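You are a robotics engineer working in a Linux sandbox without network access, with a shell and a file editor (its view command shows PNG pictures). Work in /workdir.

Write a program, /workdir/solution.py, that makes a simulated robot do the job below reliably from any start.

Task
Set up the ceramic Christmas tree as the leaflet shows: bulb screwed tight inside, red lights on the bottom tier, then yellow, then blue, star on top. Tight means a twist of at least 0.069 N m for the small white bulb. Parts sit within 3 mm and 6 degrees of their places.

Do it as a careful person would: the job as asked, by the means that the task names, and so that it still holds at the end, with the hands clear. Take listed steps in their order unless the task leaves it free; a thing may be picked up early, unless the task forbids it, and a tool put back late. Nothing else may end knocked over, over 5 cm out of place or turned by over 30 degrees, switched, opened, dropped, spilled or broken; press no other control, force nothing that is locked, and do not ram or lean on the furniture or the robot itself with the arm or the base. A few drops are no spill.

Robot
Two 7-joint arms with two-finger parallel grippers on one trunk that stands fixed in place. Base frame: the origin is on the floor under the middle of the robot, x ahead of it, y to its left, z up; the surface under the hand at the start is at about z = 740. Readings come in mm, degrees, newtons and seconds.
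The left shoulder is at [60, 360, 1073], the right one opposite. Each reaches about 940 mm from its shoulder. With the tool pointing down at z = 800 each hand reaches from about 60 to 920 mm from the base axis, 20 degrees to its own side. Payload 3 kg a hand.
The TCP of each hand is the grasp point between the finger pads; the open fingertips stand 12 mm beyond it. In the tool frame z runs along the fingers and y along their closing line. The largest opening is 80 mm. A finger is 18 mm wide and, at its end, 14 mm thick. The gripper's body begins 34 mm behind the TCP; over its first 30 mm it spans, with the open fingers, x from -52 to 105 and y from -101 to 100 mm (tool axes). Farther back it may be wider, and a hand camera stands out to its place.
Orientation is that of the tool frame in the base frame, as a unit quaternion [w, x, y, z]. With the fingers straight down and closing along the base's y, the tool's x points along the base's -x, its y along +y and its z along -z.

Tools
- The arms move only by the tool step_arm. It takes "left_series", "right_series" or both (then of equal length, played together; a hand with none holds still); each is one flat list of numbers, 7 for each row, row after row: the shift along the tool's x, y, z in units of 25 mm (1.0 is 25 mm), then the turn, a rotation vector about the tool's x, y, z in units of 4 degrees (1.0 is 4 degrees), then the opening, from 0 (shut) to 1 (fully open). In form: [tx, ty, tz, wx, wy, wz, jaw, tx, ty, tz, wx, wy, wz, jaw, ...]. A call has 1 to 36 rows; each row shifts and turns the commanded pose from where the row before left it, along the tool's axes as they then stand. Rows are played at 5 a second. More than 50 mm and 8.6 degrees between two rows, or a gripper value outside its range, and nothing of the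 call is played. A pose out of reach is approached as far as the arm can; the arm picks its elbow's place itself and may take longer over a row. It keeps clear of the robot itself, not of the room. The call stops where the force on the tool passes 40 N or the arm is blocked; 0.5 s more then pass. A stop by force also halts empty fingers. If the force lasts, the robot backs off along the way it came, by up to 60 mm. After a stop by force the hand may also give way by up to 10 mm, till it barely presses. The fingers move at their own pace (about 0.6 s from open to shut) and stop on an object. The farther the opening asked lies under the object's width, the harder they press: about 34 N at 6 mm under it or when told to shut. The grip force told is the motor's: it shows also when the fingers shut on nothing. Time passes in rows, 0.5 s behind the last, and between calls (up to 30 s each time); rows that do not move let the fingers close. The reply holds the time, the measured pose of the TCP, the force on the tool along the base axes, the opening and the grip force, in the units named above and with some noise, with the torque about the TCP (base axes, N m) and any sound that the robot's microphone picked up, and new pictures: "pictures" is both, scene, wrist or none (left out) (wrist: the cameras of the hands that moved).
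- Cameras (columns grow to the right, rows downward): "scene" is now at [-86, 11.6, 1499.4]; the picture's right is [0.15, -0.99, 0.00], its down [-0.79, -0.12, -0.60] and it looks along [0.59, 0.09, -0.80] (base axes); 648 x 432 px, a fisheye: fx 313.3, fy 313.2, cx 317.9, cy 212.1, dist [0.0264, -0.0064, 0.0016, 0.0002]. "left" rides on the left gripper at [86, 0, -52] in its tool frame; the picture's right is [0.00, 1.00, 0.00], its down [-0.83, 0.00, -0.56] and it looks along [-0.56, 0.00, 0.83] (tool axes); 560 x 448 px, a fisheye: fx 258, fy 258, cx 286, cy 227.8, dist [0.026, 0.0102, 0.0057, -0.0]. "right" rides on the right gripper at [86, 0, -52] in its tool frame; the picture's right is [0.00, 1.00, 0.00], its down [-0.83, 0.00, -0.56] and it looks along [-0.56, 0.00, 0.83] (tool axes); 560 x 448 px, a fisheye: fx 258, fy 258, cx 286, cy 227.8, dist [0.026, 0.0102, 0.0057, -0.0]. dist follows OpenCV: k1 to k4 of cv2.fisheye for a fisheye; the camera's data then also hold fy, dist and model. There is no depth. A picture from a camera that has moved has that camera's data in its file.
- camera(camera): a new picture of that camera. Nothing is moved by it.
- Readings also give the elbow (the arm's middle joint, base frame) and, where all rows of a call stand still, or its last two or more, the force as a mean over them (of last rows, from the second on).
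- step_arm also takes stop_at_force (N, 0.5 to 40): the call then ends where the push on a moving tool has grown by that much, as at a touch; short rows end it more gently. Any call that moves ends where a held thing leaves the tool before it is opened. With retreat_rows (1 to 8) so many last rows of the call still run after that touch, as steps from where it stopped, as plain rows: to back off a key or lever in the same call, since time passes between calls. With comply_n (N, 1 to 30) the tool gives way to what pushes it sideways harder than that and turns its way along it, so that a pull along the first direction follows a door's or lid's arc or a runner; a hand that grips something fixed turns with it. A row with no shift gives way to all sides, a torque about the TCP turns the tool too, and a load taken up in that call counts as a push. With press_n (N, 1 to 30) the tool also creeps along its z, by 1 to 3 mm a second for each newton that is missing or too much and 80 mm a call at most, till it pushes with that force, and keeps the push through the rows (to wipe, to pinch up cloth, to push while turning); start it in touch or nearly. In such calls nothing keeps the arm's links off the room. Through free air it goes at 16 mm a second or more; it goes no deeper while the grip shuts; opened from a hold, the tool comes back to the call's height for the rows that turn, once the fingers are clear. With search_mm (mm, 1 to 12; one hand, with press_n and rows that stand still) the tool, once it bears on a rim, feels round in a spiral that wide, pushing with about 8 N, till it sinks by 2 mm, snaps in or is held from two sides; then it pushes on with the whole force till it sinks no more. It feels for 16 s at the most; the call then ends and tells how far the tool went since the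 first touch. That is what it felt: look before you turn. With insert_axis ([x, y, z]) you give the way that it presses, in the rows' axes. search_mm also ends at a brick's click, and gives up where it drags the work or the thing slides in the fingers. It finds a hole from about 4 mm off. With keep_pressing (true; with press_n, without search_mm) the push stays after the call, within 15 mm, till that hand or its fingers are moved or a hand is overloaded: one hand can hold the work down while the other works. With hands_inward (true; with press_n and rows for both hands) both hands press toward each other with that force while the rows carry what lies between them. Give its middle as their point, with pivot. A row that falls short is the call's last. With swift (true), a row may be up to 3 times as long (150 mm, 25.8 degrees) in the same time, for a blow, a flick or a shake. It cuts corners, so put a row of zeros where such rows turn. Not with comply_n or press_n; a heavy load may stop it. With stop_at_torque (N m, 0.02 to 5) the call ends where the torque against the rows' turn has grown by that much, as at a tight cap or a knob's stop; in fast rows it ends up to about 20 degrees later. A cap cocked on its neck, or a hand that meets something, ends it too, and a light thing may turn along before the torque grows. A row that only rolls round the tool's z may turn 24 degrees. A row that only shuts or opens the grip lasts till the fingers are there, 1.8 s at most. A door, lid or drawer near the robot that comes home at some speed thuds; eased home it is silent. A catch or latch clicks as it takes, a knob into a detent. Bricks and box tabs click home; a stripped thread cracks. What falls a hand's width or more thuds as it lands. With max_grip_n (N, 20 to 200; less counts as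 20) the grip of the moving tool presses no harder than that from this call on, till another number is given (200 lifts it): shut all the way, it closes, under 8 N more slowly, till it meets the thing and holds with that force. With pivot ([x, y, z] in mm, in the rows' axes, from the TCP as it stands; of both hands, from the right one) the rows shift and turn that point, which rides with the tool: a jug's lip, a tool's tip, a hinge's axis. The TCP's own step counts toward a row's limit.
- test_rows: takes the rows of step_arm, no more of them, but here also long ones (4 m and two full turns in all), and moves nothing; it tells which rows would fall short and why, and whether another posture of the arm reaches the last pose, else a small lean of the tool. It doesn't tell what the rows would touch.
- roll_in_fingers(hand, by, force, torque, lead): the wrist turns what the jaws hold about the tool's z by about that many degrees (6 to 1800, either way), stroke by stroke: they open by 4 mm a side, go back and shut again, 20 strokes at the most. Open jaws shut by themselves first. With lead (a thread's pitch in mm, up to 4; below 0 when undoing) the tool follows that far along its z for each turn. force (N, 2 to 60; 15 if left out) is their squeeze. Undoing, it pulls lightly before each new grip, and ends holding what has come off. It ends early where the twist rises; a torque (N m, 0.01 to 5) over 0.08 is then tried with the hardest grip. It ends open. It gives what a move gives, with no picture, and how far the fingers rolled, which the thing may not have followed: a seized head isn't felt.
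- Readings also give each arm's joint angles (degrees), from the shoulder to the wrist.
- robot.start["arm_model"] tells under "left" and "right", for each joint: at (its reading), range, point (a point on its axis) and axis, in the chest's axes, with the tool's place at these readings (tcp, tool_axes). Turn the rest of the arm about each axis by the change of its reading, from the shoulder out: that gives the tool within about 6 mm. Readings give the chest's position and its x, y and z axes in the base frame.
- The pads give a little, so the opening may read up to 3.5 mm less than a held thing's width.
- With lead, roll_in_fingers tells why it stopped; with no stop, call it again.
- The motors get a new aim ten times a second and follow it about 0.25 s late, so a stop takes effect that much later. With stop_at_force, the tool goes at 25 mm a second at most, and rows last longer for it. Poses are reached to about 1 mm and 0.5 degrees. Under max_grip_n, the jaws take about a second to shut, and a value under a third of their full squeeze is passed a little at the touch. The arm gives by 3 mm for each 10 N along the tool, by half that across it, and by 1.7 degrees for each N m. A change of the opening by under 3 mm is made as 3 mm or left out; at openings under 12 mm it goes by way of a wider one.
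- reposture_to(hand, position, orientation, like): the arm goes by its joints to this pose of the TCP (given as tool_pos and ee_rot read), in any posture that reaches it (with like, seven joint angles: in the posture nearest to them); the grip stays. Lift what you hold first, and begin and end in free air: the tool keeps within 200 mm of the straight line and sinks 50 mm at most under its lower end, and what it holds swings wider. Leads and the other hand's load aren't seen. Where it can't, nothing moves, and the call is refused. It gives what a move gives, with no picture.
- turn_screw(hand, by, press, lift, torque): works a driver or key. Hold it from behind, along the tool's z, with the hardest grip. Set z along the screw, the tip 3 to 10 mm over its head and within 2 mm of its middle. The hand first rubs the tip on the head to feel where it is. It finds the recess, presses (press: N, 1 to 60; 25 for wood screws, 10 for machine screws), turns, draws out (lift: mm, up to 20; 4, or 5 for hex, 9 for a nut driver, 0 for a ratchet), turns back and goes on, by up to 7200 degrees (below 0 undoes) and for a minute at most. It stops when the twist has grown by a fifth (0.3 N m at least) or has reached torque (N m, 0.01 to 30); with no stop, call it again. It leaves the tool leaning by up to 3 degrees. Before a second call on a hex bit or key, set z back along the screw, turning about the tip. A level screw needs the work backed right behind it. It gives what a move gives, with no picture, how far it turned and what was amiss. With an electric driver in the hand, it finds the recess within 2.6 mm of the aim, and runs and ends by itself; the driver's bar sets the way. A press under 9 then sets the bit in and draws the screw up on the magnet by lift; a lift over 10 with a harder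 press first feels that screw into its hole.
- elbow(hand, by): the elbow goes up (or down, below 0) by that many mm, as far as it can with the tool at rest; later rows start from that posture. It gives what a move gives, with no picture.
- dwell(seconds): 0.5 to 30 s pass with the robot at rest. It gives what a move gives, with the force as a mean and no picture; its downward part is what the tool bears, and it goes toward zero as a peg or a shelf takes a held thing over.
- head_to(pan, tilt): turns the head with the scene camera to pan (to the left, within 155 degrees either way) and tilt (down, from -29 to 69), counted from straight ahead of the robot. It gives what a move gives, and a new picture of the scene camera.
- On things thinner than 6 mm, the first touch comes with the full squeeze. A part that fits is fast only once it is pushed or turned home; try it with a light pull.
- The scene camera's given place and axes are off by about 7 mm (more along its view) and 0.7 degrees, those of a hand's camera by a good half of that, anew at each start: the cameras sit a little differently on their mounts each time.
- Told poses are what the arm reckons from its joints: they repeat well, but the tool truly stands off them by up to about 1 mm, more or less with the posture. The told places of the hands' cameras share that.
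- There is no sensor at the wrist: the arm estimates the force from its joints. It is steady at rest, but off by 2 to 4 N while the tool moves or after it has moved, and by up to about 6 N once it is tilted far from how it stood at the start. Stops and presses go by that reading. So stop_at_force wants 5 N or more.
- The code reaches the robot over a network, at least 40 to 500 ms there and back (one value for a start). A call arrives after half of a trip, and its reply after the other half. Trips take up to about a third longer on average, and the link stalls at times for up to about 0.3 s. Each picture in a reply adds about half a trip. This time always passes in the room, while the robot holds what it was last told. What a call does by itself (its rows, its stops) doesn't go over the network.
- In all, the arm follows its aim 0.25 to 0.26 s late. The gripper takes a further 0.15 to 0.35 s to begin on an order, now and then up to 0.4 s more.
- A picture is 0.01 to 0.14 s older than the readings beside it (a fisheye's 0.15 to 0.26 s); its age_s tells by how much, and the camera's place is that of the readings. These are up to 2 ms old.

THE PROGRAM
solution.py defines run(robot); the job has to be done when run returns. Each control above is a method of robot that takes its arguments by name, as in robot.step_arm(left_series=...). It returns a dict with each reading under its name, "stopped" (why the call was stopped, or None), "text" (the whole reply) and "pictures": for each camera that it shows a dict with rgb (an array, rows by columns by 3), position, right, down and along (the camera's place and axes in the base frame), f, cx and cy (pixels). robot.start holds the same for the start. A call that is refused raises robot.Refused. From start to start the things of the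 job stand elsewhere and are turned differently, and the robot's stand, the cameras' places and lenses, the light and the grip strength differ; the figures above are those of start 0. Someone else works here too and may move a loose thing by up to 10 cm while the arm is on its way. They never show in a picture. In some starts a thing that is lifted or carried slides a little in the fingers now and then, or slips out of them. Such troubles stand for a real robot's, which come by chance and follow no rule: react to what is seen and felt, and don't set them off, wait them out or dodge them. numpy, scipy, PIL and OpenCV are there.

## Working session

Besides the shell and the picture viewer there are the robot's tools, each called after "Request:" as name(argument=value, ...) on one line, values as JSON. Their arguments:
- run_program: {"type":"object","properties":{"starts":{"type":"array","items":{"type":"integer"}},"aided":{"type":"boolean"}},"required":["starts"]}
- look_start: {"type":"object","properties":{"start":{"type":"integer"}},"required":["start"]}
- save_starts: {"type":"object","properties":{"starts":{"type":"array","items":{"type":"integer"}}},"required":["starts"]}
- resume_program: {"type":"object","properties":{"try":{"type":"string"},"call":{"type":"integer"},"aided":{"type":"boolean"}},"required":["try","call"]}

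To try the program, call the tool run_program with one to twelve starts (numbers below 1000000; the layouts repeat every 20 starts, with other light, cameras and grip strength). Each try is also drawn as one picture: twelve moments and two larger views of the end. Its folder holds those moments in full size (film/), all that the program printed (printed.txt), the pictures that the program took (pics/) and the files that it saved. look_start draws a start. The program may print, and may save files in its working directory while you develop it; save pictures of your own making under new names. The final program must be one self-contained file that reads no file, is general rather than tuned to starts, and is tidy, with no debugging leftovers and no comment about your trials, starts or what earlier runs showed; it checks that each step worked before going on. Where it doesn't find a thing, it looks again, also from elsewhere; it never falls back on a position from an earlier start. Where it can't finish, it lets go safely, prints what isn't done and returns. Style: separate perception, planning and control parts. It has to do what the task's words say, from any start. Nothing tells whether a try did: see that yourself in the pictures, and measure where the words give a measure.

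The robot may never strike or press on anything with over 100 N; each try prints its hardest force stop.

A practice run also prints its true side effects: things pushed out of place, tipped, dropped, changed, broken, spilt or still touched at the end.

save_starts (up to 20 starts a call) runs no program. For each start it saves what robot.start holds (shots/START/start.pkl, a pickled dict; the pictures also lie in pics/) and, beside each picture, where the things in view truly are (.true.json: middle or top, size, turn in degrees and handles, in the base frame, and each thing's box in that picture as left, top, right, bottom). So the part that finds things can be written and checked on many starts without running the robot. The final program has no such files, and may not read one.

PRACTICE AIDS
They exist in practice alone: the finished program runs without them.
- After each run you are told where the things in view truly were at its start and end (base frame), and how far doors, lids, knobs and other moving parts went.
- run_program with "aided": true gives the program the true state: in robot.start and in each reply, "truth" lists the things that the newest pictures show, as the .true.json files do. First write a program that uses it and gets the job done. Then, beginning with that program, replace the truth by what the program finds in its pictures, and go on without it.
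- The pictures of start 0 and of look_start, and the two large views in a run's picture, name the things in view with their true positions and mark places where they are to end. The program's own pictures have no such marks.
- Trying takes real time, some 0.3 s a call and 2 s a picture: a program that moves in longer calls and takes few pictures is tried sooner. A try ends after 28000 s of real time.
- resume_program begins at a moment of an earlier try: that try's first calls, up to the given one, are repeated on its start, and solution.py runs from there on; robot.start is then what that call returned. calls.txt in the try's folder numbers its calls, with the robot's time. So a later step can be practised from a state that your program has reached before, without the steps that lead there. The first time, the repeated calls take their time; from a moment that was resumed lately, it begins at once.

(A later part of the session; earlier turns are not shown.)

```bash
cd /workdir/dev/src; cat 00_head.py 10_geometry.py 20_things.py 30_perception.py
```

```text
"""Sets up the ceramic Christmas tree: bulb, tree, red, yellow and blue lights, star.

Lengths are in mm and angles in degrees. The file has five parts: geometry and the
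shapes of the things, perception, planning, control, and the job that ties them together.
"""
import collections
import copy
import itertools

import cv2
import numpy as np
from scipy import ndimage
from scipy.spatial.transform import Rotation


class Setback(Exception):
    """A step did not work; it may be tried again after another look."""


# ======================================================================================
# Geometry
# ======================================================================================

X, Y, Z = np.eye(3)


def unit(v):
    return v / (np.linalg.norm(v, axis=-1, keepdims=True) + 1e-12)


def turn(axis, angle=1.0):
    return Rotation.from_rotvec(np.asarray(axis, float) * angle, degrees=True).as_matrix()


def angle_between(a, b):
    return np.degrees(np.arccos(np.clip(unit(a) @ unit(b), -1, 1)))


def heading_of(v):
    return np.degrees(np.arctan2(v[1], v[0]))


def flat_distance(a, b):
    return np.hypot(a[0] - b[0], a[1] - b[1])


def ramp(values, low, high):
    return np.clip((values - low) / (high - low), 0, 1)


def grid(*axes):
    """All combinations of the values, one per row."""
    return np.stack(np.meshgrid(*axes, indexing="ij"), -1).reshape(-1, len(axes)).astype(float)


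def ring(radius, height, count=20, first=0.0):
    a = np.radians(first + np.arange(count) * 360 / count)
    return np.stack([radius * np.cos(a), radius * np.sin(a), np.full(count, height)], 1)


class Pose:
    """A frame: its origin p and its axes, the columns of R."""

    def __init__(self, p=(0, 0, 0), R=np.eye(3)):
        self.p, self.R = np.array(p, float), np.array(R, float)

    @classmethod
    def along(cls, p, axis):
        """The frame whose z is the axis and whose y is level."""
        axis = unit(axis)
        y = Y if axis[2] > 0.9999 else unit(np.cross(axis, Z))
        return cls(p, np.stack([np.cross(y, axis), y, axis], 1))

    @property
    def axis(self):
        return self.R[:, 2]

    @property
    def tilt(self):
        return angle_between(self.axis, Z)

    def __matmul__(self, other):
        return Pose(self.apply(other.p), self.R @ other.R)

    def inverse(self):
        return Pose(-self.R.T @ self.p, self.R.T)

    def apply(self, points):
        return np.asarray(points, float) @ self.R.T + self.p

    def local(self, points):
        return (np.asarray(points, float) - self.p) @ self.R

    def moved(self, shift):
        """Shifted along the base axes."""
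        return Pose(self.p + shift, self.R)

    def stepped(self, shift=(0, 0, 0), rotation=(0, 0, 0)):
        """Shifted along and turned about its own axes."""
        return self @ Pose(shift, turn(rotation))

    def step_to(self, other):
        """The shift and the rotation vector, in its own axes, that lead to the other pose."""
        rotation = Rotation.from_matrix(self.R.T @ other.R).as_rotvec(degrees=True)
        return self.local(other.p), rotation

    def path_to(self, other, shift_step, turn_step):
        """Evenly spaced poses up to and with the other one."""
        shift, rotation = self.step_to(other)
        count = 1 + int(max(np.linalg.norm(shift) / shift_step,
                            np.linalg.norm(rotation) / turn_step))
        return [self.stepped(shift * k / count, rotation * k / count) for k in range(1, count + 1)]


class Shape:
    """A solid with convex pieces (sets of points) and a distance(points)."""

    def hides(self, eye, points):
        """Which of the points lie behind it, as seen from the eye."""
        ways, left = unit(eye - points), np.linalg.norm(eye - points, axis=1)
        points, hidden = points.copy(), np.zeros(len(points), bool)
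        while len(live := np.flatnonzero((left > 0) & ~hidden)):
            gaps = self.distance(points[live])
            hidden[live] = gaps < 0
            points[live] += np.maximum(gaps, 3)[:, None] * ways[live]
            left[live] -= np.maximum(gaps, 3)
        return hidden


class Block(Shape):
    """A box, between two corners."""

    def __init__(self, low, high, frame=Pose()):
        self.low, self.high = np.minimum(low, high), np.maximum(low, high)
        self.frame = frame
        self.pieces = [frame.apply(grid(*zip(self.low, self.high)))]

    def distance(self, points):
        local = self.frame.local(points)
        outside = np.maximum(self.low - local, local - self.high)
        return np.linalg.norm(np.maximum(outside, 0), axis=-1) + np.minimum(outside.max(-1), 0)

    def hides(self, eye, points):
        eye = self.frame.local(eye)
        ways = self.frame.local(points) - eye + 1e-9
        low, high = (self.low - eye) / ways, (self.high - eye) / ways
        enters, leaves = np.minimum(low, high).max(-1), np.maximum(low, high).min(-1)
        return (enters < leaves) & (enters < 1) & (leaves > 0)

    def surface(self, spacing):
        points = grid(*[np.linspace(a, b, 2 + int((b - a) / spacing))
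                        for a, b in zip(self.low, self.high)])
        return self.frame.apply(points[((points == self.low) | (points == self.high)).any(1)])


class Lathe(Shape):
    """A solid of revolution about z, made of convex sections of (radius, height) points."""

    BORDER = 30

    def __init__(self, *sections):
        self.pieces = [np.vstack([ring(r, h, 20 if r < 15 else 40) for r, h in section])
                       for section in sections]
        radius, self.height = np.vstack(sections).max(0)
        self.cell = 0.2 if radius < 15 else 0.5
        size = np.array([self.height + 2 * self.BORDER, radius + self.BORDER]) / self.cell
        solid = np.zeros(size.astype(int), np.uint8)
        for section in sections:
            outline = np.array([(0, section[0][1]), *section, (0, section[-1][1])], float)
            cv2.fillPoly(solid, [np.int32(np.round((outline + (0, self.BORDER)) / self.cell))], 1)
        self.field = self.cell * (ndimage.distance_transform_edt(1 - solid)
                                  - ndimage.distance_transform_edt(solid))

    def distance(self, points):
        at = np.stack([points[..., 2] + self.BORDER, np.hypot(points[..., 0], points[..., 1])], -1)
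        cell = np.clip(at / self.cell + 0.5, 0, np.array(self.field.shape) - 1).astype(int)
        within = self.field[cell[..., 0], cell[..., 1]]
        beyond = np.linalg.norm(at - cell * self.cell, axis=-1)
        return np.where(beyond > self.cell, np.hypot(within, beyond), within)


class Union(Shape):
    """Several shapes as one; its outline may be given apart from them."""

    def __init__(self, shapes, pieces=None):
        self.shapes = shapes
        self.pieces = pieces or [piece for shape in shapes for piece in shape.pieces]

    def distance(self, points):
        return np.min([shape.distance(points) for shape in self.shapes], axis=0)


class Balls(Shape):
    def __init__(self, centres, radii):
        self.centres, self.radii = centres, radii
        self.pieces = [centres + radii[:, None], centres - radii[:, None]]

    def distance(self, points):
        gaps = np.linalg.norm(points[..., None, :] - self.centres, axis=-1) - self.radii
        return gaps.min(-1)


class Thing:
    """A shape that stands somewhere. A floor is a thing that others rest on."""

    def __init__(self, name, shape, pose, floor=False):
        self.name, self.shape, self.pose, self.floor = name, shape, pose, floor

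    def points(self):
        return self.pose.apply(np.vstack(self.shape.pieces))

    @property
    def middle(self):
        corners = np.vstack(self.shape.pieces)
        return self.pose.apply((corners.min(0) + corners.max(0)) / 2)

    def distance(self, points):
        return self.shape.distance(self.pose.local(points))

    def hides(self, eye, points):
        return self.shape.hides(self.pose.local(eye), self.pose.local(points))


# ======================================================================================
# The things of the job and the hand. A part's origin is the middle of its lower end.
# ======================================================================================

PEG = Lathe([(1.7, 0), (2.3, 0.8), (2.3, 11)],
            [(4.8, 11), (5.7, 13), (5.8, 19), (5.6, 23.5), (4.5, 28), (2.7, 31.5), (0.5, 34)])
BULB = Lathe([(2.9, 0), (5.6, 3), (5.6, 13)],
             [(7.3, 13), (9.7, 19), (10.5, 27), (10.1, 34), (7.6, 41), (4.6, 45), (2.2, 47)])
BASE = Lathe([(62.3, 6.6), (62.4, 9), (46, 24)], [(44, 24), (48.4, 33.4)], [(29, 33), (29, 42)],
             [(62, 0), (62, 6.6)])
TREE = Lathe([(86, 0), (88, 8), (60, 35)], [(60, 35), (68, 42), (38, 75)],
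             [(38, 75), (45, 84), (21, 114)], [(21, 114), (27, 120), (12.5, 150)],
             [(12.5, 150), (17.5, 156), (7, 187)])
SOCKET = Lathe([(10.1, 34), (10.1, 37.5)])
STEM_LENGTH = 11
SOCKET_HEIGHT = 38          # the mouth of the lamp socket, over the base's foot
BULB_ON_THREAD = 33         # the bulb's lower end before it is screwed in, over the base's foot
BULB_TIGHT = 25             # and afterwards
BULB_PITCH = 2.5
BULB_TORQUE = 0.1           # N m: well over what is asked, and too little to spin the base
TREE_SEAT = 34              # the tree's foot, over the base's foot
STAR_MIDDLE = 35


def star_shape():
    """A five-pointed star in the x-z plane, on a collar and a stem."""
    def corner(radius, angle, y):
        return (radius * np.sin(np.radians(angle)), y,
                STAR_MIDDLE + radius * np.cos(np.radians(angle)))

    arms = [np.array([corner(r, a + da, side * y) for side in (-1, 1)
                      for r, da, y in ((21, 0, 2.5), (9.5, -36, 2.5), (9.5, 36, 2.5), (0, 0, 5))])
            for a in range(0, 360, 72)]
    foot = Lathe([(1.9, 0), (2.3, 0.7), (2.3, 11)], [(5, 11), (5, 25)])
    return Union([foot, Block((-20, -5, 18), (20, 5, 56))], foot.pieces + arms)


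STAR = star_shape()

# The mouths of the holes in the tree's frame. The star stands along the tree's x.
HOLES = np.vstack([ring(81.5, 16.5, 5, -90), ring(59.3, 57.7, 4, 45), ring(39.7, 97.4, 3, -90),
                   [(0, 0, 186)]])
HOLE_PARTS = ["red"] * 5 + ["yellow"] * 4 + ["blue"] * 3 + ["star"]
COLOURS = ("red", "yellow", "blue")

# The tray's frame: the middle of its felt, with y along it and the racks toward -y.
TRAY_HEIGHT = 9
TRAY = Block((-130, -421, -TRAY_HEIGHT), (130, 421, 0))
RACKS = [Block((32, -280, 0), (58, -140, 14)), Block((-28, -330, 0), (-2, -140, 14)),
         Block((-88, -380, 0), (-62, -140, 14)), Block((30, -380, 0), (70, -340, 14)),
         Block((-90, 345, 0), (-50, 385, 16))]
TABLE_HEIGHT = 740          # roughly; the tray gives it exactly
TABLE_FRONT = 350           # how far the table surely extends from the tray's middle to the robot
REACH_X, REACH_Y = (200, 1050), (-720, 720)
TABLE = Block((-3000, -3000, -500), (3000, 3000, 0))

# The leaflet's frame: the middle of its lower edge, with x toward its back.
LEAFLET = Union([Block((0, -210, 0), (4, 210, 297), Pose((0, 0, 5), turn(Y, 30))),
                 Block((3, -210, 0), (270, 210, 8)), Block((90, -210, 0), (220, 210, 150))])

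SHAPES = {"red": PEG, "yellow": PEG, "blue": PEG, "star": STAR, "bulb": BULB, "base": BASE,
          "tree": TREE, "tray": TRAY, "leaflet": LEAFLET}

# Small parts: the height of their bulk, and the colour and the widths of the blobs they make.
BULK = {"red": 20, "yellow": 20, "blue": 20, "star": 31, "bulb": 29}
LYING_HEIGHTS = {"red": 5.8, "yellow": 5.8, "blue": 5.8, "star": 5, "bulb": 10.5}
FEATURES = {"red": "red", "yellow": "gold", "blue": "blue", "star": "gold", "bulb": "white"}
BLOB_WIDTHS = {"red": (6, 24), "yellow": (6, 24), "blue": (6, 24), "star": (12, 45),
               "bulb": (14, 36)}

# What shows of each thing: groups of pieces that may cover each other, each with its feature.
LOOKS = {"red": [[("red", piece) for piece in PEG.pieces]],
         "yellow": [[("gold", piece) for piece in PEG.pieces]],
         "blue": [[("blue", piece) for piece in PEG.pieces]],
         "star": [[("gold", piece) for piece in STAR.pieces]],
         "bulb": [[("tan", BULB.pieces[0]), ("bright", BULB.pieces[1])]],
         "base": [[("bright", piece) for piece in BASE.pieces[:3]], [("dark", SOCKET.pieces[0])]],
         "tree": [[("green", piece) for piece in TREE.pieces]],
         "tray": [[("tan", block.pieces[0])] for block in (TRAY, *RACKS)],
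         "leaflet": [[("bright", LEAFLET.pieces[0])]]}

DOWN = np.diag([-1.0, 1.0, -1.0])
FULLY_OPEN = 80
FINGERTIP = 12              # beyond the TCP
CAMERA_MOUNT = Pose((86, 0, -52), turn(Y, -34.3) @ turn(Z, 90))


def pointing(heading, lean=0.0):
    """Fingers down, the camera facing the heading; a positive lean lowers the camera."""
    return turn(Z, heading) @ turn(Y, -lean) @ DOWN


def finger_blocks(opening):
    """The fingertips first, then their shanks, in the tool frame."""
    y = opening / 2
    return [Block((-x, side * (y + inner), low), (x, side * (y + outer), high))
            for x, inner, outer, low, high in ((9, 0, 14.5, -6, 12), (10, 6, 21, -14, -6),
                                               (10.5, 11, 27, -36, -14))
            for side in (-1, 1)]


# Edges of the hand that its camera sees: from, to, and the way toward the dark side. Those of a
# finger count their y from its pad's face.
FINGER_EDGES = [((8.7, 9.26, -4), (8.7, 9.26, 7), -Y), ((8.7, 14.38, -4), (8.7, 14.38, 7), Y),
                ((8.7, 11, 9.5), (8.7, 12.7, 9.5), Z), ((9.5, 16.93, -9), (9.5, 23.46, -19), Y),
                ((10.3, 25.28, -24), (10.3, 25.28, -29), Y), ((-8.1, 2, -6.1), (-8.1, 7, -6.1), X)]
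BODY_EDGE = ((14.3, 4, -34.8), (14.3, 85, -34.8), Z)

HAND_BLOCKS = [Block((-22, -101, -50), (22, 101, -34)), Block((-32, -103, -103), (32, 103, -50)),
               Block((-52, -22, -82), (-30, 22, -44)), Block((27, -12, -100), (90, 12, -66)),
               Block((-16, -13, -26), (16, 17, 4), CAMERA_MOUNT),
               Block((-44, -44, -160), (44, 44, -103)), Block((-30, -90, -160), (30, 90, -105))]


def seat(tree, hole):
    """The pose of a part that sits in the hole."""
    return tree.pose.stepped(HOLES[hole] - STEM_LENGTH * Z)


def hand_as_things(tool, opening, body=HAND_BLOCKS):
    return [Thing("hand", block, tool) for block in finger_blocks(opening) + body]


# ======================================================================================
# Perception
# ======================================================================================

def feature_map(rgb, name):
    """How much each pixel looks like the named feature; an edge of it is a step of about 1."""
    red, green, blue = np.log(cv2.GaussianBlur(np.float32(rgb), (0, 0), 0.6) + 8).transpose(2, 0, 1)
    warm, cold = red - green, blue - green
    if name == "red":
        return ramp(warm, 0.5, 1.1)
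    if name == "blue":
        return ramp(cold, 0.25, 0.65)
    if name == "gold":
        return ramp(-cold, 0.75, 1.15) * ramp(warm, -0.1, 0.1) * ramp(-warm, -1.1, -0.8)
    if name == "green":
        return ramp(-warm, 0.15, 0.4) * ramp(-cold, 0.1, 0.3)
    if name == "tan":
        return ramp(-cold, 0.22, 0.42) * ramp(warm, 0.02, 0.12)
    if name == "white":
        plain = ramp(cold, -0.35, -0.25) * ramp(-cold, -0.3, -0.15)
        ground = np.log(cv2.medianBlur(np.uint8(rgb[..., 2]), 61) + 8.0)
        return plain * ramp(blue - np.maximum(ground, np.median(blue)), 0.15, 0.4)
    if name == "pale":
        return ramp(blue - np.median(blue), 0.25, 0.55)
    if name in ("bright", "dark"):
        return np.exp(blue / 2) * (0.3 if name == "bright" else -0.3)
    if name in ("hole", "near hole"):
        spots = dark_spots(np.exp(np.minimum(red, green))) / 15
        return spots if name == "hole" else cv2.dilate(spots, np.ones((5, 5)))
    raise KeyError(name)


def dark_spots(image):
    """The least curvature of the brightness, at the scale where it is greatest."""
    answers = []
    for scale in (1.0, 1.5, 2.2, 3.2):
        smooth = cv2.GaussianBlur(image, (0, 0), scale)
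        xx, xy, yy = (cv2.Sobel(smooth, -1, 2 - k, k) / 4 for k in range(3))
        answers.append(((xx + yy) / 2 - np.hypot((xx - yy) / 2, xy)) * scale ** 2)
    return np.max(answers, 0)


class View:
    """A picture of a hand's fisheye camera, with the pose it was taken from."""

    IMAGE_CIRCLE = 275

    def __init__(self, picture, tool, mount, opening):
        self.rgb, self.tool, self.opening = np.asarray(picture["rgb"]), tool, opening
        self.camera = tool @ mount
        self.focus = np.array([picture["f"], picture["fy"]])
        self.centre = np.array([picture["cx"], picture["cy"]])
        self.lens = [*np.asarray(picture["dist"])[::-1], 1]
        self.screens = hand_as_things(tool, opening, HAND_BLOCKS[:1])
        self.maps = {}

    def project(self, points):
        local = self.camera.local(points)
        off_axis = np.hypot(local[..., 0], local[..., 1]) + 1e-9
        angle = np.arctan2(off_axis, local[..., 2])
        scale = angle * np.polyval(self.lens, angle ** 2) / off_axis
        return local[..., :2] * scale[..., None] * self.focus + self.centre

    def rays(self, pixels):
        flat = (np.asarray(pixels, float) - self.centre) / self.focus
        angle = bent = np.linalg.norm(flat, axis=-1, keepdims=True) + 1e-9
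        for _ in range(6):
            angle = bent / np.polyval(self.lens, angle ** 2)
        return np.concatenate([flat / bent * np.sin(angle), np.cos(angle)], -1) @ self.camera.R.T

    def sees(self, points, others=()):
        """Which points are in the picture, and hidden neither by a hand nor by the other things."""
        pixels = self.project(points)
        seen = ((pixels > 3) & (pixels < np.subtract(self.rgb.shape[1::-1], 4))).all(-1)
        seen &= np.linalg.norm(pixels - self.centre, axis=-1) < self.IMAGE_CIRCLE
        for thing in (*self.screens, *others):
            seen[seen] = ~thing.hides(self.camera.p, points[seen])
        return seen

    def map(self, feature):
        if feature not in self.maps:
            self.maps[feature] = feature_map(self.rgb, feature)
        return self.maps[feature]

    def sample(self, feature, pixels):
        return ndimage.map_coordinates(self.map(feature), [pixels[..., 1], pixels[..., 0]], order=1)

    def normals(self, points, along):
        """Unit vectors in the picture, across the lines through the points."""
        tangents = unit(self.project(points + 0.05 * unit(along)) - self.project(points))
        return tangents[:, ::-1] * (1, -1)

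    def trace(self, feature, points, normals, reach):
        """Where, along the normals, the feature ends, and how sharply it does (0 to 1)."""
        pixels, offsets = self.project(points), np.arange(-reach - 2, reach + 2.1, 0.5)
        profiles = self.sample(feature, pixels[:, None] + offsets[:, None] * normals[:, None])
        fall = -6 * ndimage.gaussian_filter1d(profiles, 1.5, axis=1, order=1)
        best = 4 + (fall * (1 - 0.5 * (offsets / (reach + 2)) ** 2))[:, 4:-4].argmax(1)
        before, at, after = (fall[np.arange(len(best)), best + k] for k in (-1, 0, 1))
        nudge = np.clip((after - before) / np.maximum(4 * at - 2 * (before + after), 1e-6), -1, 1)
        return pixels + (offsets[best] + nudge / 2)[:, None] * normals, ramp(at, 0.15, 0.6)


def vote(views, feature, points, others=()):
    """How much of the feature the views show at the points, and how many of them see each."""
    seen = np.array([view.sees(points, others) for view in views])
    values = np.array([view.sample(feature, view.project(points)) for view in views])
    return (values * seen).sum(0) / np.maximum(seen.sum(0), 1), seen.sum(0)


# ---- Fitting models to edges

def silhouette(view, pose, pieces):
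    """For each convex piece, points on its outline that no other one covers, with their normals."""
    pieces = [pose.apply(piece) for piece in pieces]
    eye = Pose.along(view.camera.p, np.vstack(pieces).mean(0) - view.camera.p)

    def flatten(points):
        local = eye.local(points)
        return local[:, :2] / np.maximum(local[:, 2:], 1)

    loops = [piece[cv2.convexHull(np.float32(flatten(piece)), returnPoints=False).ravel()]
             for piece in pieces]
    outlines = []
    for loop in loops:
        sides = np.roll(loop, -1, 0) - loop
        lengths = np.linalg.norm(view.project(loop + sides) - view.project(loop), axis=1)
        marks = np.linspace(0, lengths.sum(), int(np.clip(lengths.sum() / 2.5, 12, 120)), False)
        position = np.interp(marks + 1e-3, np.r_[0, lengths.cumsum()], np.arange(len(loop) + 1))
        side = np.minimum(position.astype(int), len(loop) - 1)
        points = loop[side] + (position - side)[:, None] * sides[side]
        free = np.ones(len(points), bool)
        for other in (flatten(other) for other in loops if other is not loop):
            outward = unit(np.roll(other, -1, 0) - other)[:, ::-1] * (1, -1)
            outside = np.einsum("nkd,kd->nk", flatten(points)[:, None] - other, outward).max(1)
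            free &= outside > 0.7 / view.focus[0]
        outlines.append((points[free], view.normals(points[free], sides[side[free]])))
    return outlines


def edges_of(name, others=()):
    """The function that lists a thing's edges in a view: feature, points and outward normals."""
    def edges(view, pose):
        for group in LOOKS[name]:
            features, pieces = zip(*group)
            for feature, (points, normals) in zip(features, silhouette(view, pose, pieces)):
                seen = view.sees(points, others)
                yield feature, points[seen], normals[seen]
    return edges


def solve(misfit, start, spread):
    """The parameters that make the misfits small, and stray from zero by about their spread."""
    x, nudges = start / spread, 1e-3 * np.eye(len(spread))
    for _ in range(2):
        errors, *nudged = (np.concatenate(misfit((x + d) * spread)) for d in (0, *nudges))
        slopes, step = (np.transpose(nudged) - errors[:, None]) / 1e-3, np.zeros(len(x))
        for _ in range(5):
            weighted = slopes.T / np.sqrt(1 + (errors + slopes @ step) ** 2)
            step = -np.linalg.solve(weighted @ slopes + np.eye(len(x)), weighted @ errors + x)
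        x = x + step
    return x * spread


def fit_edges(views, edges, place, spread, reaches=(5, 3, 2)):
    """Moves a model, set by place(parameters, view), till its edges lie on those in the views.

    Gives the parameters and the share of its edges that the views bear out. One more
    parameter takes up the blur that makes all outlines a little wider or narrower.
    """
    def misfit(x):
        poses = {view: place(x[:-1], view) for view in views}
        return [(((view.project(poses[view].apply(points)) - found) * normals).sum(1) + x[-1])
                * sharpness * 2 for view, points, found, normals, sharpness in traces]

    x, spread = np.zeros(len(spread) + 1), np.array([*spread, 0.4])
    for reach in reaches:
        traces = []
        for view in views:
            pose = place(x[:-1], view)
            for feature, points, normals in edges(view, pose):
                found, sharpness = view.trace(feature, points, normals, reach)
                traces.append((view, pose.local(points), found, normals, sharpness))
        count = sum(len(trace[1]) for trace in traces)
        if count < 8:
            return x[:-1], 0.0
        # Neighbouring points err together: an outline counts as a few measurements only.
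        x = solve(misfit, x, spread * min(1, np.sqrt(4 * len(traces) / count)))
    sharpness = np.concatenate([trace[-1] for trace in traces])
    return x[:-1], np.mean((sharpness > 0.3) & (abs(np.concatenate(misfit(x))) < 2.5 * sharpness))


def adjusted(pose, x, pivot):
    """The pose, shifted by x[:3] and turned by x[3:6] about the pivot, in the outer frame's axes."""
    rotation = turn(x[3:6])
    return Pose(pivot + x[:3] + rotation @ (pose.p - pivot), rotation @ pose.R)


def reaches_for(views, point, errors):
    """How many pixels to search, for errors of so many mm at the point."""
    scale = max(view.focus[0] / np.linalg.norm(view.camera.p - point) for view in views)
    return [max(2, round(2 * error * scale) / 2) for error in errors]


def fit_thing(views, thing, spread, reaches=(5, 3, 2), others=()):
    """The thing's pose as the views show it, and how well they bear it out."""
    middle = thing.middle
    x, quality = fit_edges(views, edges_of(thing.name, others),
                           lambda x, view: adjusted(thing.pose, x, middle), spread, reaches)
    return adjusted(thing.pose, x, middle), quality


def fit_mount(views):
    """Where the camera sits on the hand, from views of its fingers at several openings."""
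    def edges(view, pose):
        lines = [(*edge, view.opening / 2, 5) for edge in FINGER_EDGES] + [(*BODY_EDGE, 0, 4)]
        for (first, last, dark, shift, count), mirror in itertools.product(lines, (1, -1)):
            flip = np.array([1, mirror, 1])
            points = pose.apply((np.linspace(first, last, count) + shift * Y) * flip)
            normals = view.normals(points, points[-1] - points[0])
            darker = view.project(points + 0.1 * pose.R @ (dark * flip)) - view.project(points)
            yield "bright", points, normals * np.sign((darker * normals).sum(1, keepdims=True))

    def mount(x):
        return CAMERA_MOUNT.stepped(x[:3], x[3:])

    def attempt(rough):
        x, quality = fit_edges(
            views, edges, lambda x, view: view.camera @ mount(rough + x).inverse(),
            (3, 3, 5, 0.3, 0.3, 0.3), (12, 7, 4, 2, 2))
        return mount(rough + x), quality

    return max((attempt(np.array([dx, dy, 0, 0, 0, 0]))
                for dx, dy in ((0, 0), (4, 0), (-4, 0), (0, 4), (0, -4))), key=lambda fit: fit[1])
```

```bash
cd /workdir/dev/src; cat 32_finding.py
```

```text
# ---- Finding the things

def find_footprint(views, feature, pieces, height, yaws=(0,), others=()):
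    """The level pose at which the pieces, seen from above, match the feature best."""
    cell = 4
    xs, ys = np.arange(*REACH_X, cell), np.arange(*REACH_Y, cell)
    share, count = vote(views, feature, grid(xs, ys, [height]), others)
    surely, maybe = (np.float32(np.where(count > 1, share, unknown)).reshape(len(xs), -1)
                     for unknown in (0, 0.7))
    half = int(np.linalg.norm(np.vstack(pieces)[:, :2], axis=1).max() / cell) + 8
    best = (0.15, None)
    for yaw in yaws:
        inside = np.zeros((2 * half + 1, 2 * half + 1), np.float32)
        for piece in pieces:
            corners = np.int32(np.round((piece @ turn(Z, yaw).T)[:, 1::-1] / cell)) + half
            cv2.fillConvexPoly(inside, cv2.convexHull(corners), 1)
        around = cv2.dilate(inside, np.ones((11, 11))) - cv2.dilate(inside, np.ones((3, 3)))
        match = (cv2.filter2D(surely, -1, inside / inside.sum())
                 - cv2.filter2D(maybe, -1, around / around.sum()))
        i, j = np.unravel_index(match.argmax(), match.shape)
        if match[i, j] > best[0]:
            best = (match[i, j], Pose((xs[i], ys[j], 0), turn(Z, yaw)))
    if best[1] is None:
        raise Setback(f"nothing {feature} of the right size is in sight")
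    return best[1]


def confirmed(views, name, pose, spread, reaches, least, others=()):
    """The thing, fitted to the views from a rough pose; it must show well enough."""
    pose, quality = fit_thing(views, Thing(name, SHAPES[name], pose), spread, reaches, others)
    if quality < least:
        raise Setback(f"the {name} is not to be seen where it was expected")
    return Thing(name, SHAPES[name], pose)


def find_tray(views):
    top = TABLE_HEIGHT + TRAY_HEIGHT
    pose = find_footprint(views, "tan", [rack.pieces[0] for rack in RACKS], top + 12,
                          range(0, 360, 2))
    return confirmed(views, "tray", pose.moved(top * Z), (5, 5, 5, 0.01, 0.01, 1), (8, 5, 3, 2), 0.4)


def find_leaflet(views, table):
    lower_part = LEAFLET.pieces[0] * (0.12, 1, 1)
    pose = find_footprint(views, "pale", [lower_part], table + 5, range(-60, 61, 3))
    return confirmed(views, "leaflet", pose.moved(table * Z), (15, 15, 0.5, 0.01, 0.01, 4),
                     (16, 10, 5, 3), 0.4)


def find_base(views, table, others):
    pose = find_footprint(views, "pale", BASE.pieces[:1], table + 20, others=others)
    return confirmed(views, "base", pose.moved((table + 5) * Z), (8, 8, 6, 5, 5, 0.01),
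                     (10, 7, 4, 3, 2), 0.6, others)


def holes_in_sight(view, tree):
    """The holes that the view looks into."""
    mouths, above = tree.pose.apply(HOLES), tree.pose.apply(HOLES + 6 * Z)
    steep = unit(view.camera.p - mouths) @ tree.pose.axis > 0.5
    return np.flatnonzero(steep & view.sees(mouths) & view.sees(above, [tree]))


def darkest_spot(view, pixel, reach):
    """The middle of the clearest hole near the pixel, or None."""
    offsets = grid(*[np.arange(-reach, reach + 0.1, 0.5)] * 2)
    values = view.sample("hole", pixel + offsets)
    best = offsets[values.argmax()]
    if values.max() < 0.35 or np.abs(best).max() == reach:
        return None
    offsets = np.round(pixel + best) + grid(*[np.arange(-2, 3)] * 2)
    values = view.sample("hole", offsets)
    return np.average(offsets, 0, np.maximum(values - 0.6 * values.max(), 0))


def fit_holes(views, tree, filled, spread, pivot=None, reaches=(6, 3)):
    """The tree's pose as its empty holes show it, and the share of them that bear it out."""
    def misfit(x):
        pose = adjusted(tree.pose, x, pivot)
        return [(view.project(pose.apply(HOLES[k])) - pixel) * 2 for view, k, pixel in found]

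    pivot = tree.pose.p if pivot is None else pivot
    x, spread = np.zeros(6), np.array(spread, float)
    expected = [(view, k) for view in views for k in holes_in_sight(view, tree) if k not in filled]
    for reach in reaches:
        pose = adjusted(tree.pose, x, pivot)
        found = [(view, k, darkest_spot(view, view.project(pose.apply(HOLES[k])), reach))
                 for view, k in expected]
        found = [sighting for sighting in found if sighting[2] is not None]
        if not found:
            return tree.pose, 0.0
        x = solve(misfit, x, spread)
    agreeing = np.sum(np.linalg.norm(misfit(x), axis=1) < 4)
    return adjusted(tree.pose, x, pivot), agreeing / len(expected)


def search_tree(views, rough, heights):
    """The few poses near the rough place at which the tree's holes or lights match best."""
    shifts, yaws = np.arange(-6, 7, 3), np.arange(0, 360, 3)
    places = grid(rough[0] + shifts, rough[1] + shifts, heights)
    turns = np.array([turn(Z, yaw) for yaw in yaws])
    scores = np.zeros((len(yaws), len(places)))
    for view, (hole, part) in itertools.product(views, zip(HOLES, HOLE_PARTS)):
        mouths = (turns @ hole)[:, None] + places
        middles = mouths.mean(1)
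        weights = view.sees(middles) * ramp(unit(view.camera.p - middles)[:, 2], 0.4, 0.8)
        scores += weights[:, None] * np.maximum(
            view.sample("near hole", view.project(mouths)).clip(0, 1),
            view.sample(FEATURES[part], view.project(mouths + 10 * Z)))
    best = scores.max(1)
    peaks = np.flatnonzero(best == ndimage.maximum_filter1d(best, 7, mode="wrap"))
    return [Pose(places[scores[i].argmax()], turns[i]) for i in peaks[np.argsort(-best[peaks])[:4]]]


def find_tree(views, table, others):
    """The tree, and which of its holes are filled."""
    def refined(pose):
        tree = Thing("tree", TREE, pose)
        filled = {k for k, part in enumerate(HOLE_PARTS) if vote(
            views, FEATURES[part], seat(tree, k).apply([BULK[part] * Z]), [tree])[0] > 0.5}
        tree.pose, quality = fit_holes(views, tree, filled, (3, 3, 2, 0.5, 0.5, 2))
        return quality + (1 - quality) * len(filled) / len(HOLES), tree, filled

    rough = find_footprint(views, "green", TREE.pieces[:1], table + 35, others=others)
    rough = confirmed(views, "tree", rough.moved((table + 20) * Z), (15, 15, 20, 0.01, 0.01, 0.01),
                      (20, 14, 9, 5), 0.2).pose.p
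    heights = table + np.array([0, TRAY_HEIGHT, TREE_SEAT, TRAY_HEIGHT + TREE_SEAT])
    poses = search_tree(views, rough, heights[np.argsort(abs(heights - rough[2]))[:2]])
    quality, tree, filled = max(map(refined, poses), key=lambda fit: fit[0])
    if quality < 0.5:
        raise Setback("the tree's holes are not to be seen")
    return tree, filled


def find_spots(views, feature, widths, heights, others):
    """Places where blobs of such a width line up in the views, the surest first."""
    lines = []
    for view in views:
        _, _, stats, centres = cv2.connectedComponentsWithStats(np.uint8(view.map(feature) > 0.5))
        for area, ray in zip(stats[1:, cv2.CC_STAT_AREA], view.rays(centres[1:])):
            ranges = (heights - view.camera.p[2]) / min(ray[2], -0.05)
            width = np.sqrt(area) * ranges / view.focus[0]
            points = view.camera.p + ranges[:, None] * ray
            lines.append(points[(width > widths[0]) & (width < widths[1]) & (ranges < 700)
                                & (points[:, 0] > REACH_X[0])])
    spots = []
    for points in filter(len, lines):
        share, count = vote(views, feature, points)
        points = points[share * count > 1.5]
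        if len(points):
            share, count = vote(views, feature, points, others)
            evidence = (share - 0.55) * count
            if evidence.max() > 0.7:
                spots.append((evidence.max(), points[evidence > 0.9 * evidence.max()].mean(0)))
    kept = []
    for _, point in sorted(spots, key=lambda spot: -spot[0]):
        if all(np.linalg.norm(point - other) > widths[1] / 2 for other in kept):
            kept.append(point)
    return kept


def coloured_share(views, name, poses, others=()):
    """How much of a small part's inside shows its colours, at each of the poses."""
    shares = []
    for feature, piece in LOOKS[name][0]:
        core = (0.75 * piece + 0.25 * piece.mean(0))[::1 + len(piece) // 24]
        share, count = vote(views, FEATURES[name] if feature == "bright" else feature,
                            np.array([pose.apply(core) for pose in poses]), others)
        shares.append(np.where(count > 0, share, 0.7).mean(1))
    return np.mean(shares, 0)


def identify(views, name, centre, others):
    """The pose of a small part whose bulk lies about the centre, and how well it fits.

    It may stand, lie one way or the other, or, less likely, lean on something.
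    """
    def likeliest(headings, tilt):
        turns = [turn(Z, heading) @ turn(Y, tilt) @ turn(Z, roll)
                 for heading in headings for roll in rolls]
        poses = [Pose(centre - BULK[name] * R[:, 2], R) for R in turns]
        return poses[coloured_share(views, name, poses).argmax()]

    rolls = range(0, 180, 15) if name == "star" else [0]
    around = np.arange(0, 360, 15)
    lying = likeliest(around, 90)
    flipped = likeliest(heading_of(lying.axis) + np.arange(135, 226, 15), 90)
    reaches = reaches_for(views, centre, (5, 3, 1.5, 1))
    fits = []
    for pose, sway, favour in ((likeliest([0], 0), 2.5, 0.03), (lying, 6, 0), (flipped, 6, 0),
                               (likeliest(around, 40), 20, -0.1)):
        pose, quality = fit_thing(views, Thing(name, SHAPES[name], pose), (4, 4, 4, sway, sway, 20),
                                  reaches, others)
        fits.append((pose, (2 * quality + coloured_share(views, name, [pose], others)[0]) / 3 + favour))
    return max(fits, key=lambda fit: fit[1])


def find_parts(views, name, table, large, small, racks):
    """The parts of that name that the views show apart from the known things, the surest first."""
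    found = []
    for spot in find_spots(views, FEATURES[name], BLOB_WIDTHS[name], table + np.arange(3, 250, 2),
                           large):
        open_views = [view for view in views if view.sees(spot[None], large)[0]]
        if len(open_views) < 2 or min(thing.distance(spot) for thing in large + small) < 3:
            continue
        pose, quality = identify(open_views, name, spot, racks)
        part = Thing(name, SHAPES[name], pose)
        if quality > 0.45 and min(thing.distance(part.points()).min() for thing in large) > -3:
            found.append((quality, part))
    parts = []
    for _, part in sorted(found, key=lambda pair: -pair[0]):
        if all(other.distance(part.middle) > 2 for other in small + parts):
            parts.append(part)
    return parts


# ---- Things in the hand

def fit_hold(holders, name, hold, height, spread, errors):
    """How a part sits in the fingers, and how well the views bear that out.

    The holders give, for each view, the pose of the hand that holds the part. That pose is less
    sure in the views of the other hand.
    """
    def place(x, view):
        shift = np.zeros(3) if view.tool is holders[view] else x[6:]
        return holders[view].moved(shift) @ adjusted(hold, x, contact)

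    contact, views = hold.apply(height * Z), list(holders)
    slide, swivel = spread
    x, quality = fit_edges(views, edges_of(name), place,
                           (slide, 0.3, slide, 0.5, swivel, 0.5, 2, 2, 2),
                           reaches_for(views, holders[views[0]].apply(contact), errors))
    return adjusted(hold, x, contact), quality


def holds_still(views, name, hold, height):
    """Whether the hand's own views show the part where it is thought to be."""
    fitted, quality = fit_hold({view: view.tool for view in views}, name, hold, height, (2, 6),
                               (3, 2, 1))
    ends = np.outer((0, 2 * height), Z)
    return quality > 0.5 and np.linalg.norm(fitted.apply(ends) - hold.apply(ends), axis=1).max() < 3


def search_hold(holders, name, hold, height):
    """How a part sits in the fingers after it may have slid or swivelled a good deal."""
    contact = hold.apply(height * Z)
    guesses = [adjusted(hold, np.array([dx, 0, dz, 0, angle, 0]), contact) for dx, dz, angle in
               grid(np.arange(-9, 10, 3), np.arange(-9, 10, 3), np.arange(-60, 61, 12))]
    shares = sum(coloured_share([view], name, [holder @ guess for guess in guesses])
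                 for view, holder in holders.items())
    starts = [hold] + [guesses[k] for k in np.argsort(-shares)[:5]]
    fitted, quality = max((fit_hold(holders, name, start, height, (4, 12), (4, 3, 1.5, 1))
                           for start in starts), key=lambda fit: fit[1])
    if quality < 0.5:
        raise Setback(f"it can't be seen how the {name} part sits in the fingers")
    return fitted


def tree_in_hand(view, filled, hold):
    """How the tree hangs in the fingers."""
    tree = Thing("tree", TREE, view.tool @ hold)
    pose, quality = fit_holes([view], tree, filled, (1, 1, 2, 2, 2, 1), view.tool.p, (10, 5, 3))
    return view.tool.inverse() @ pose if quality > 0.5 else hold


class Scene:
    """What is known of the things on the table."""

    def __init__(self, views):
        """Finds the things that stay where they are; the others are left to update."""
        self.tray = find_tray(views)
        self.tray.floor = True
        self.table = Thing("table", TABLE, self.tray.pose.stepped(-TRAY_HEIGHT * Z), floor=True)
        self.racks = [Thing("rack", rack, self.tray.pose) for rack in RACKS]
        self.leaflet = find_leaflet(views, self.height)
        self.tree = self.base = None
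        self.loose, self.filled, self.bulb_in = [], set(), False
        self.find_tree_and_base(views)

    def find_tree_and_base(self, views):
        self.tree, self.filled = find_tree(views, self.height, [self.leaflet])
        if self.tree_up:
            self.base = Thing("base", BASE, self.tree.pose.stepped(-TREE_SEAT * Z))
        else:
            self.base = find_base(views, self.height, [self.leaflet, self.tree])

    def update(self, views, held):
        """Finds anew all that can move, but for the parts that are held."""
        self.find_tree_and_base(views)
        self.held, self.loose = [part.name for part in held], []
        for name in ("star", "bulb", *COLOURS):
            if self.missing(name):
                self.loose += find_parts(views, name, self.height,
                                         [self.leaflet, self.tree, self.base],
                                         self.loose + self.mounted(), self.racks)[:self.missing(name)]

    def confirm(self, part, views):
        """Checks in a first close view that a small part is still there."""
        part.pose, quality = fit_thing(views, part, (4, 4, 1.5, 3, 3, 6),
                                       reaches_for(views, part.middle, (7, 4, 2)), self.racks)
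        if coloured_share(views, part.name, [part.pose], self.racks)[0] < 0.4:
            raise Setback(f"the {part.name} part is not where it was")

    def refind(self, thing, views):
        """Brings a thing's pose up to date from close views."""
        if thing is self.tree:
            pose, quality = fit_holes(views, thing, self.filled, (3, 3, 2, 0.5, 0.5, 1.5),
                                      reaches=reaches_for(views, thing.middle, (5, 2)))
        elif thing is self.base:
            pose, quality = fit_thing(views, thing, (3, 3, 2, 1, 1, 0.01),
                                      reaches_for(views, thing.middle, (6, 3, 1.5)),
                                      [self.tree, *self.mounted()])
        else:
            pose, quality = identify(views, thing.name, thing.pose.apply(BULK[thing.name] * Z),
                                     self.racks)
        if quality < 0.5:
            raise Setback(f"the {thing.name} is not where it was")
        thing.pose = pose

    def refine(self, part, views):
        """The same for a small part that is between the open fingers in the last view."""
        pose, quality = fit_thing(views, part, (1.5, 1.5, 1.5, 3, 3, 3),
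                                  reaches_for(views, part.middle, (2, 1)), self.racks)
        if quality < 0.5 or coloured_share(views[-1:], part.name, [pose], self.racks)[0] < 0.5:
            raise Setback(f"the {part.name} part has moved")
        part.pose = pose

    def accept(self, name, hole, views):
        """Checks that a part has stayed in the place where it was let go, and notes that."""
        if name == "bulb":
            self.bulb_in = True
            return
        part = Thing(name, SHAPES[name], seat(self.tree, hole))
        pose, quality = fit_thing(views, part, (2, 2, 3, 4, 4, 4),
                                  reaches_for(views, part.middle, (4, 2, 1)), [self.tree])
        if quality < 0.5 or np.linalg.norm(pose.p - part.pose.p) > 3:
            raise Setback(f"the {name} part doesn't sit in its hole")
        self.filled.add(hole)

    @property
    def height(self):
        return self.table.pose.p[2]

    @property
    def tree_up(self):
        return self.tree.pose.p[2] > self.height + TREE_SEAT - 10

    @property
    def tree_seated(self):
        base_height = self.floor_under(self.tree.pose.p)
        return abs(self.tree.pose.p[2] - base_height - TREE_SEAT) < 4 and self.tree.pose.tilt < 3

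    def tree_place(self):
        return Pose(self.base.pose.apply(TREE_SEAT * Z), straightened(self.tree.pose).R)

    def empty_holes(self, name):
        return [k for k, part in enumerate(HOLE_PARTS) if part == name and k not in self.filled]

    def missing(self, name):
        """How many parts of that name are neither in their places, nor held, nor found."""
        wanted = int(not self.bulb_in) if name == "bulb" else len(self.empty_holes(name))
        return max(0, wanted - self.held.count(name) - len(self.parts(name)))

    def complete(self):
        return not any(self.missing(name) for name in BULK)

    def places(self, name):
        """The poses at which a part of that name is to be let go, by the numbers of the holes."""
        if name == "bulb":
            return {None: self.base.pose.stepped(BULB_ON_THREAD * Z)}
        return {k: seat(self.tree, k).stepped(3 * Z) for k in self.empty_holes(name)}

    def parts(self, name):
        return [part for part in self.loose if part.name == name]

    def mounted(self):
        """The parts that are in their places and can be seen."""
        parts = [Thing(HOLE_PARTS[k], SHAPES[HOLE_PARTS[k]], seat(self.tree, k)) for k in self.filled]
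        if self.bulb_in and not self.tree_up:
            parts.append(Thing("bulb", BULB, self.base.pose.stepped(BULB_ON_THREAD * Z)))
        return parts

    def things(self, without=()):
        things = [self.table, self.tray, *self.racks, self.leaflet, self.base, self.tree, *self.loose]
        return [thing for thing in things if thing not in without] + (
            [] if self.tree in without else self.mounted())

    def floor_under(self, point):
        """The height of the table or tray below the point."""
        over_tray = self.tray.distance(np.array([*point[:2], self.height + TRAY_HEIGHT / 2])) < 0
        return self.height + TRAY_HEIGHT * over_tray

    def with_tree_at(self, pose):
        """A copy of the scene, with the tree elsewhere."""
        other = copy.copy(self)
        other.tree = Thing("tree", TREE, pose)
        return other
```

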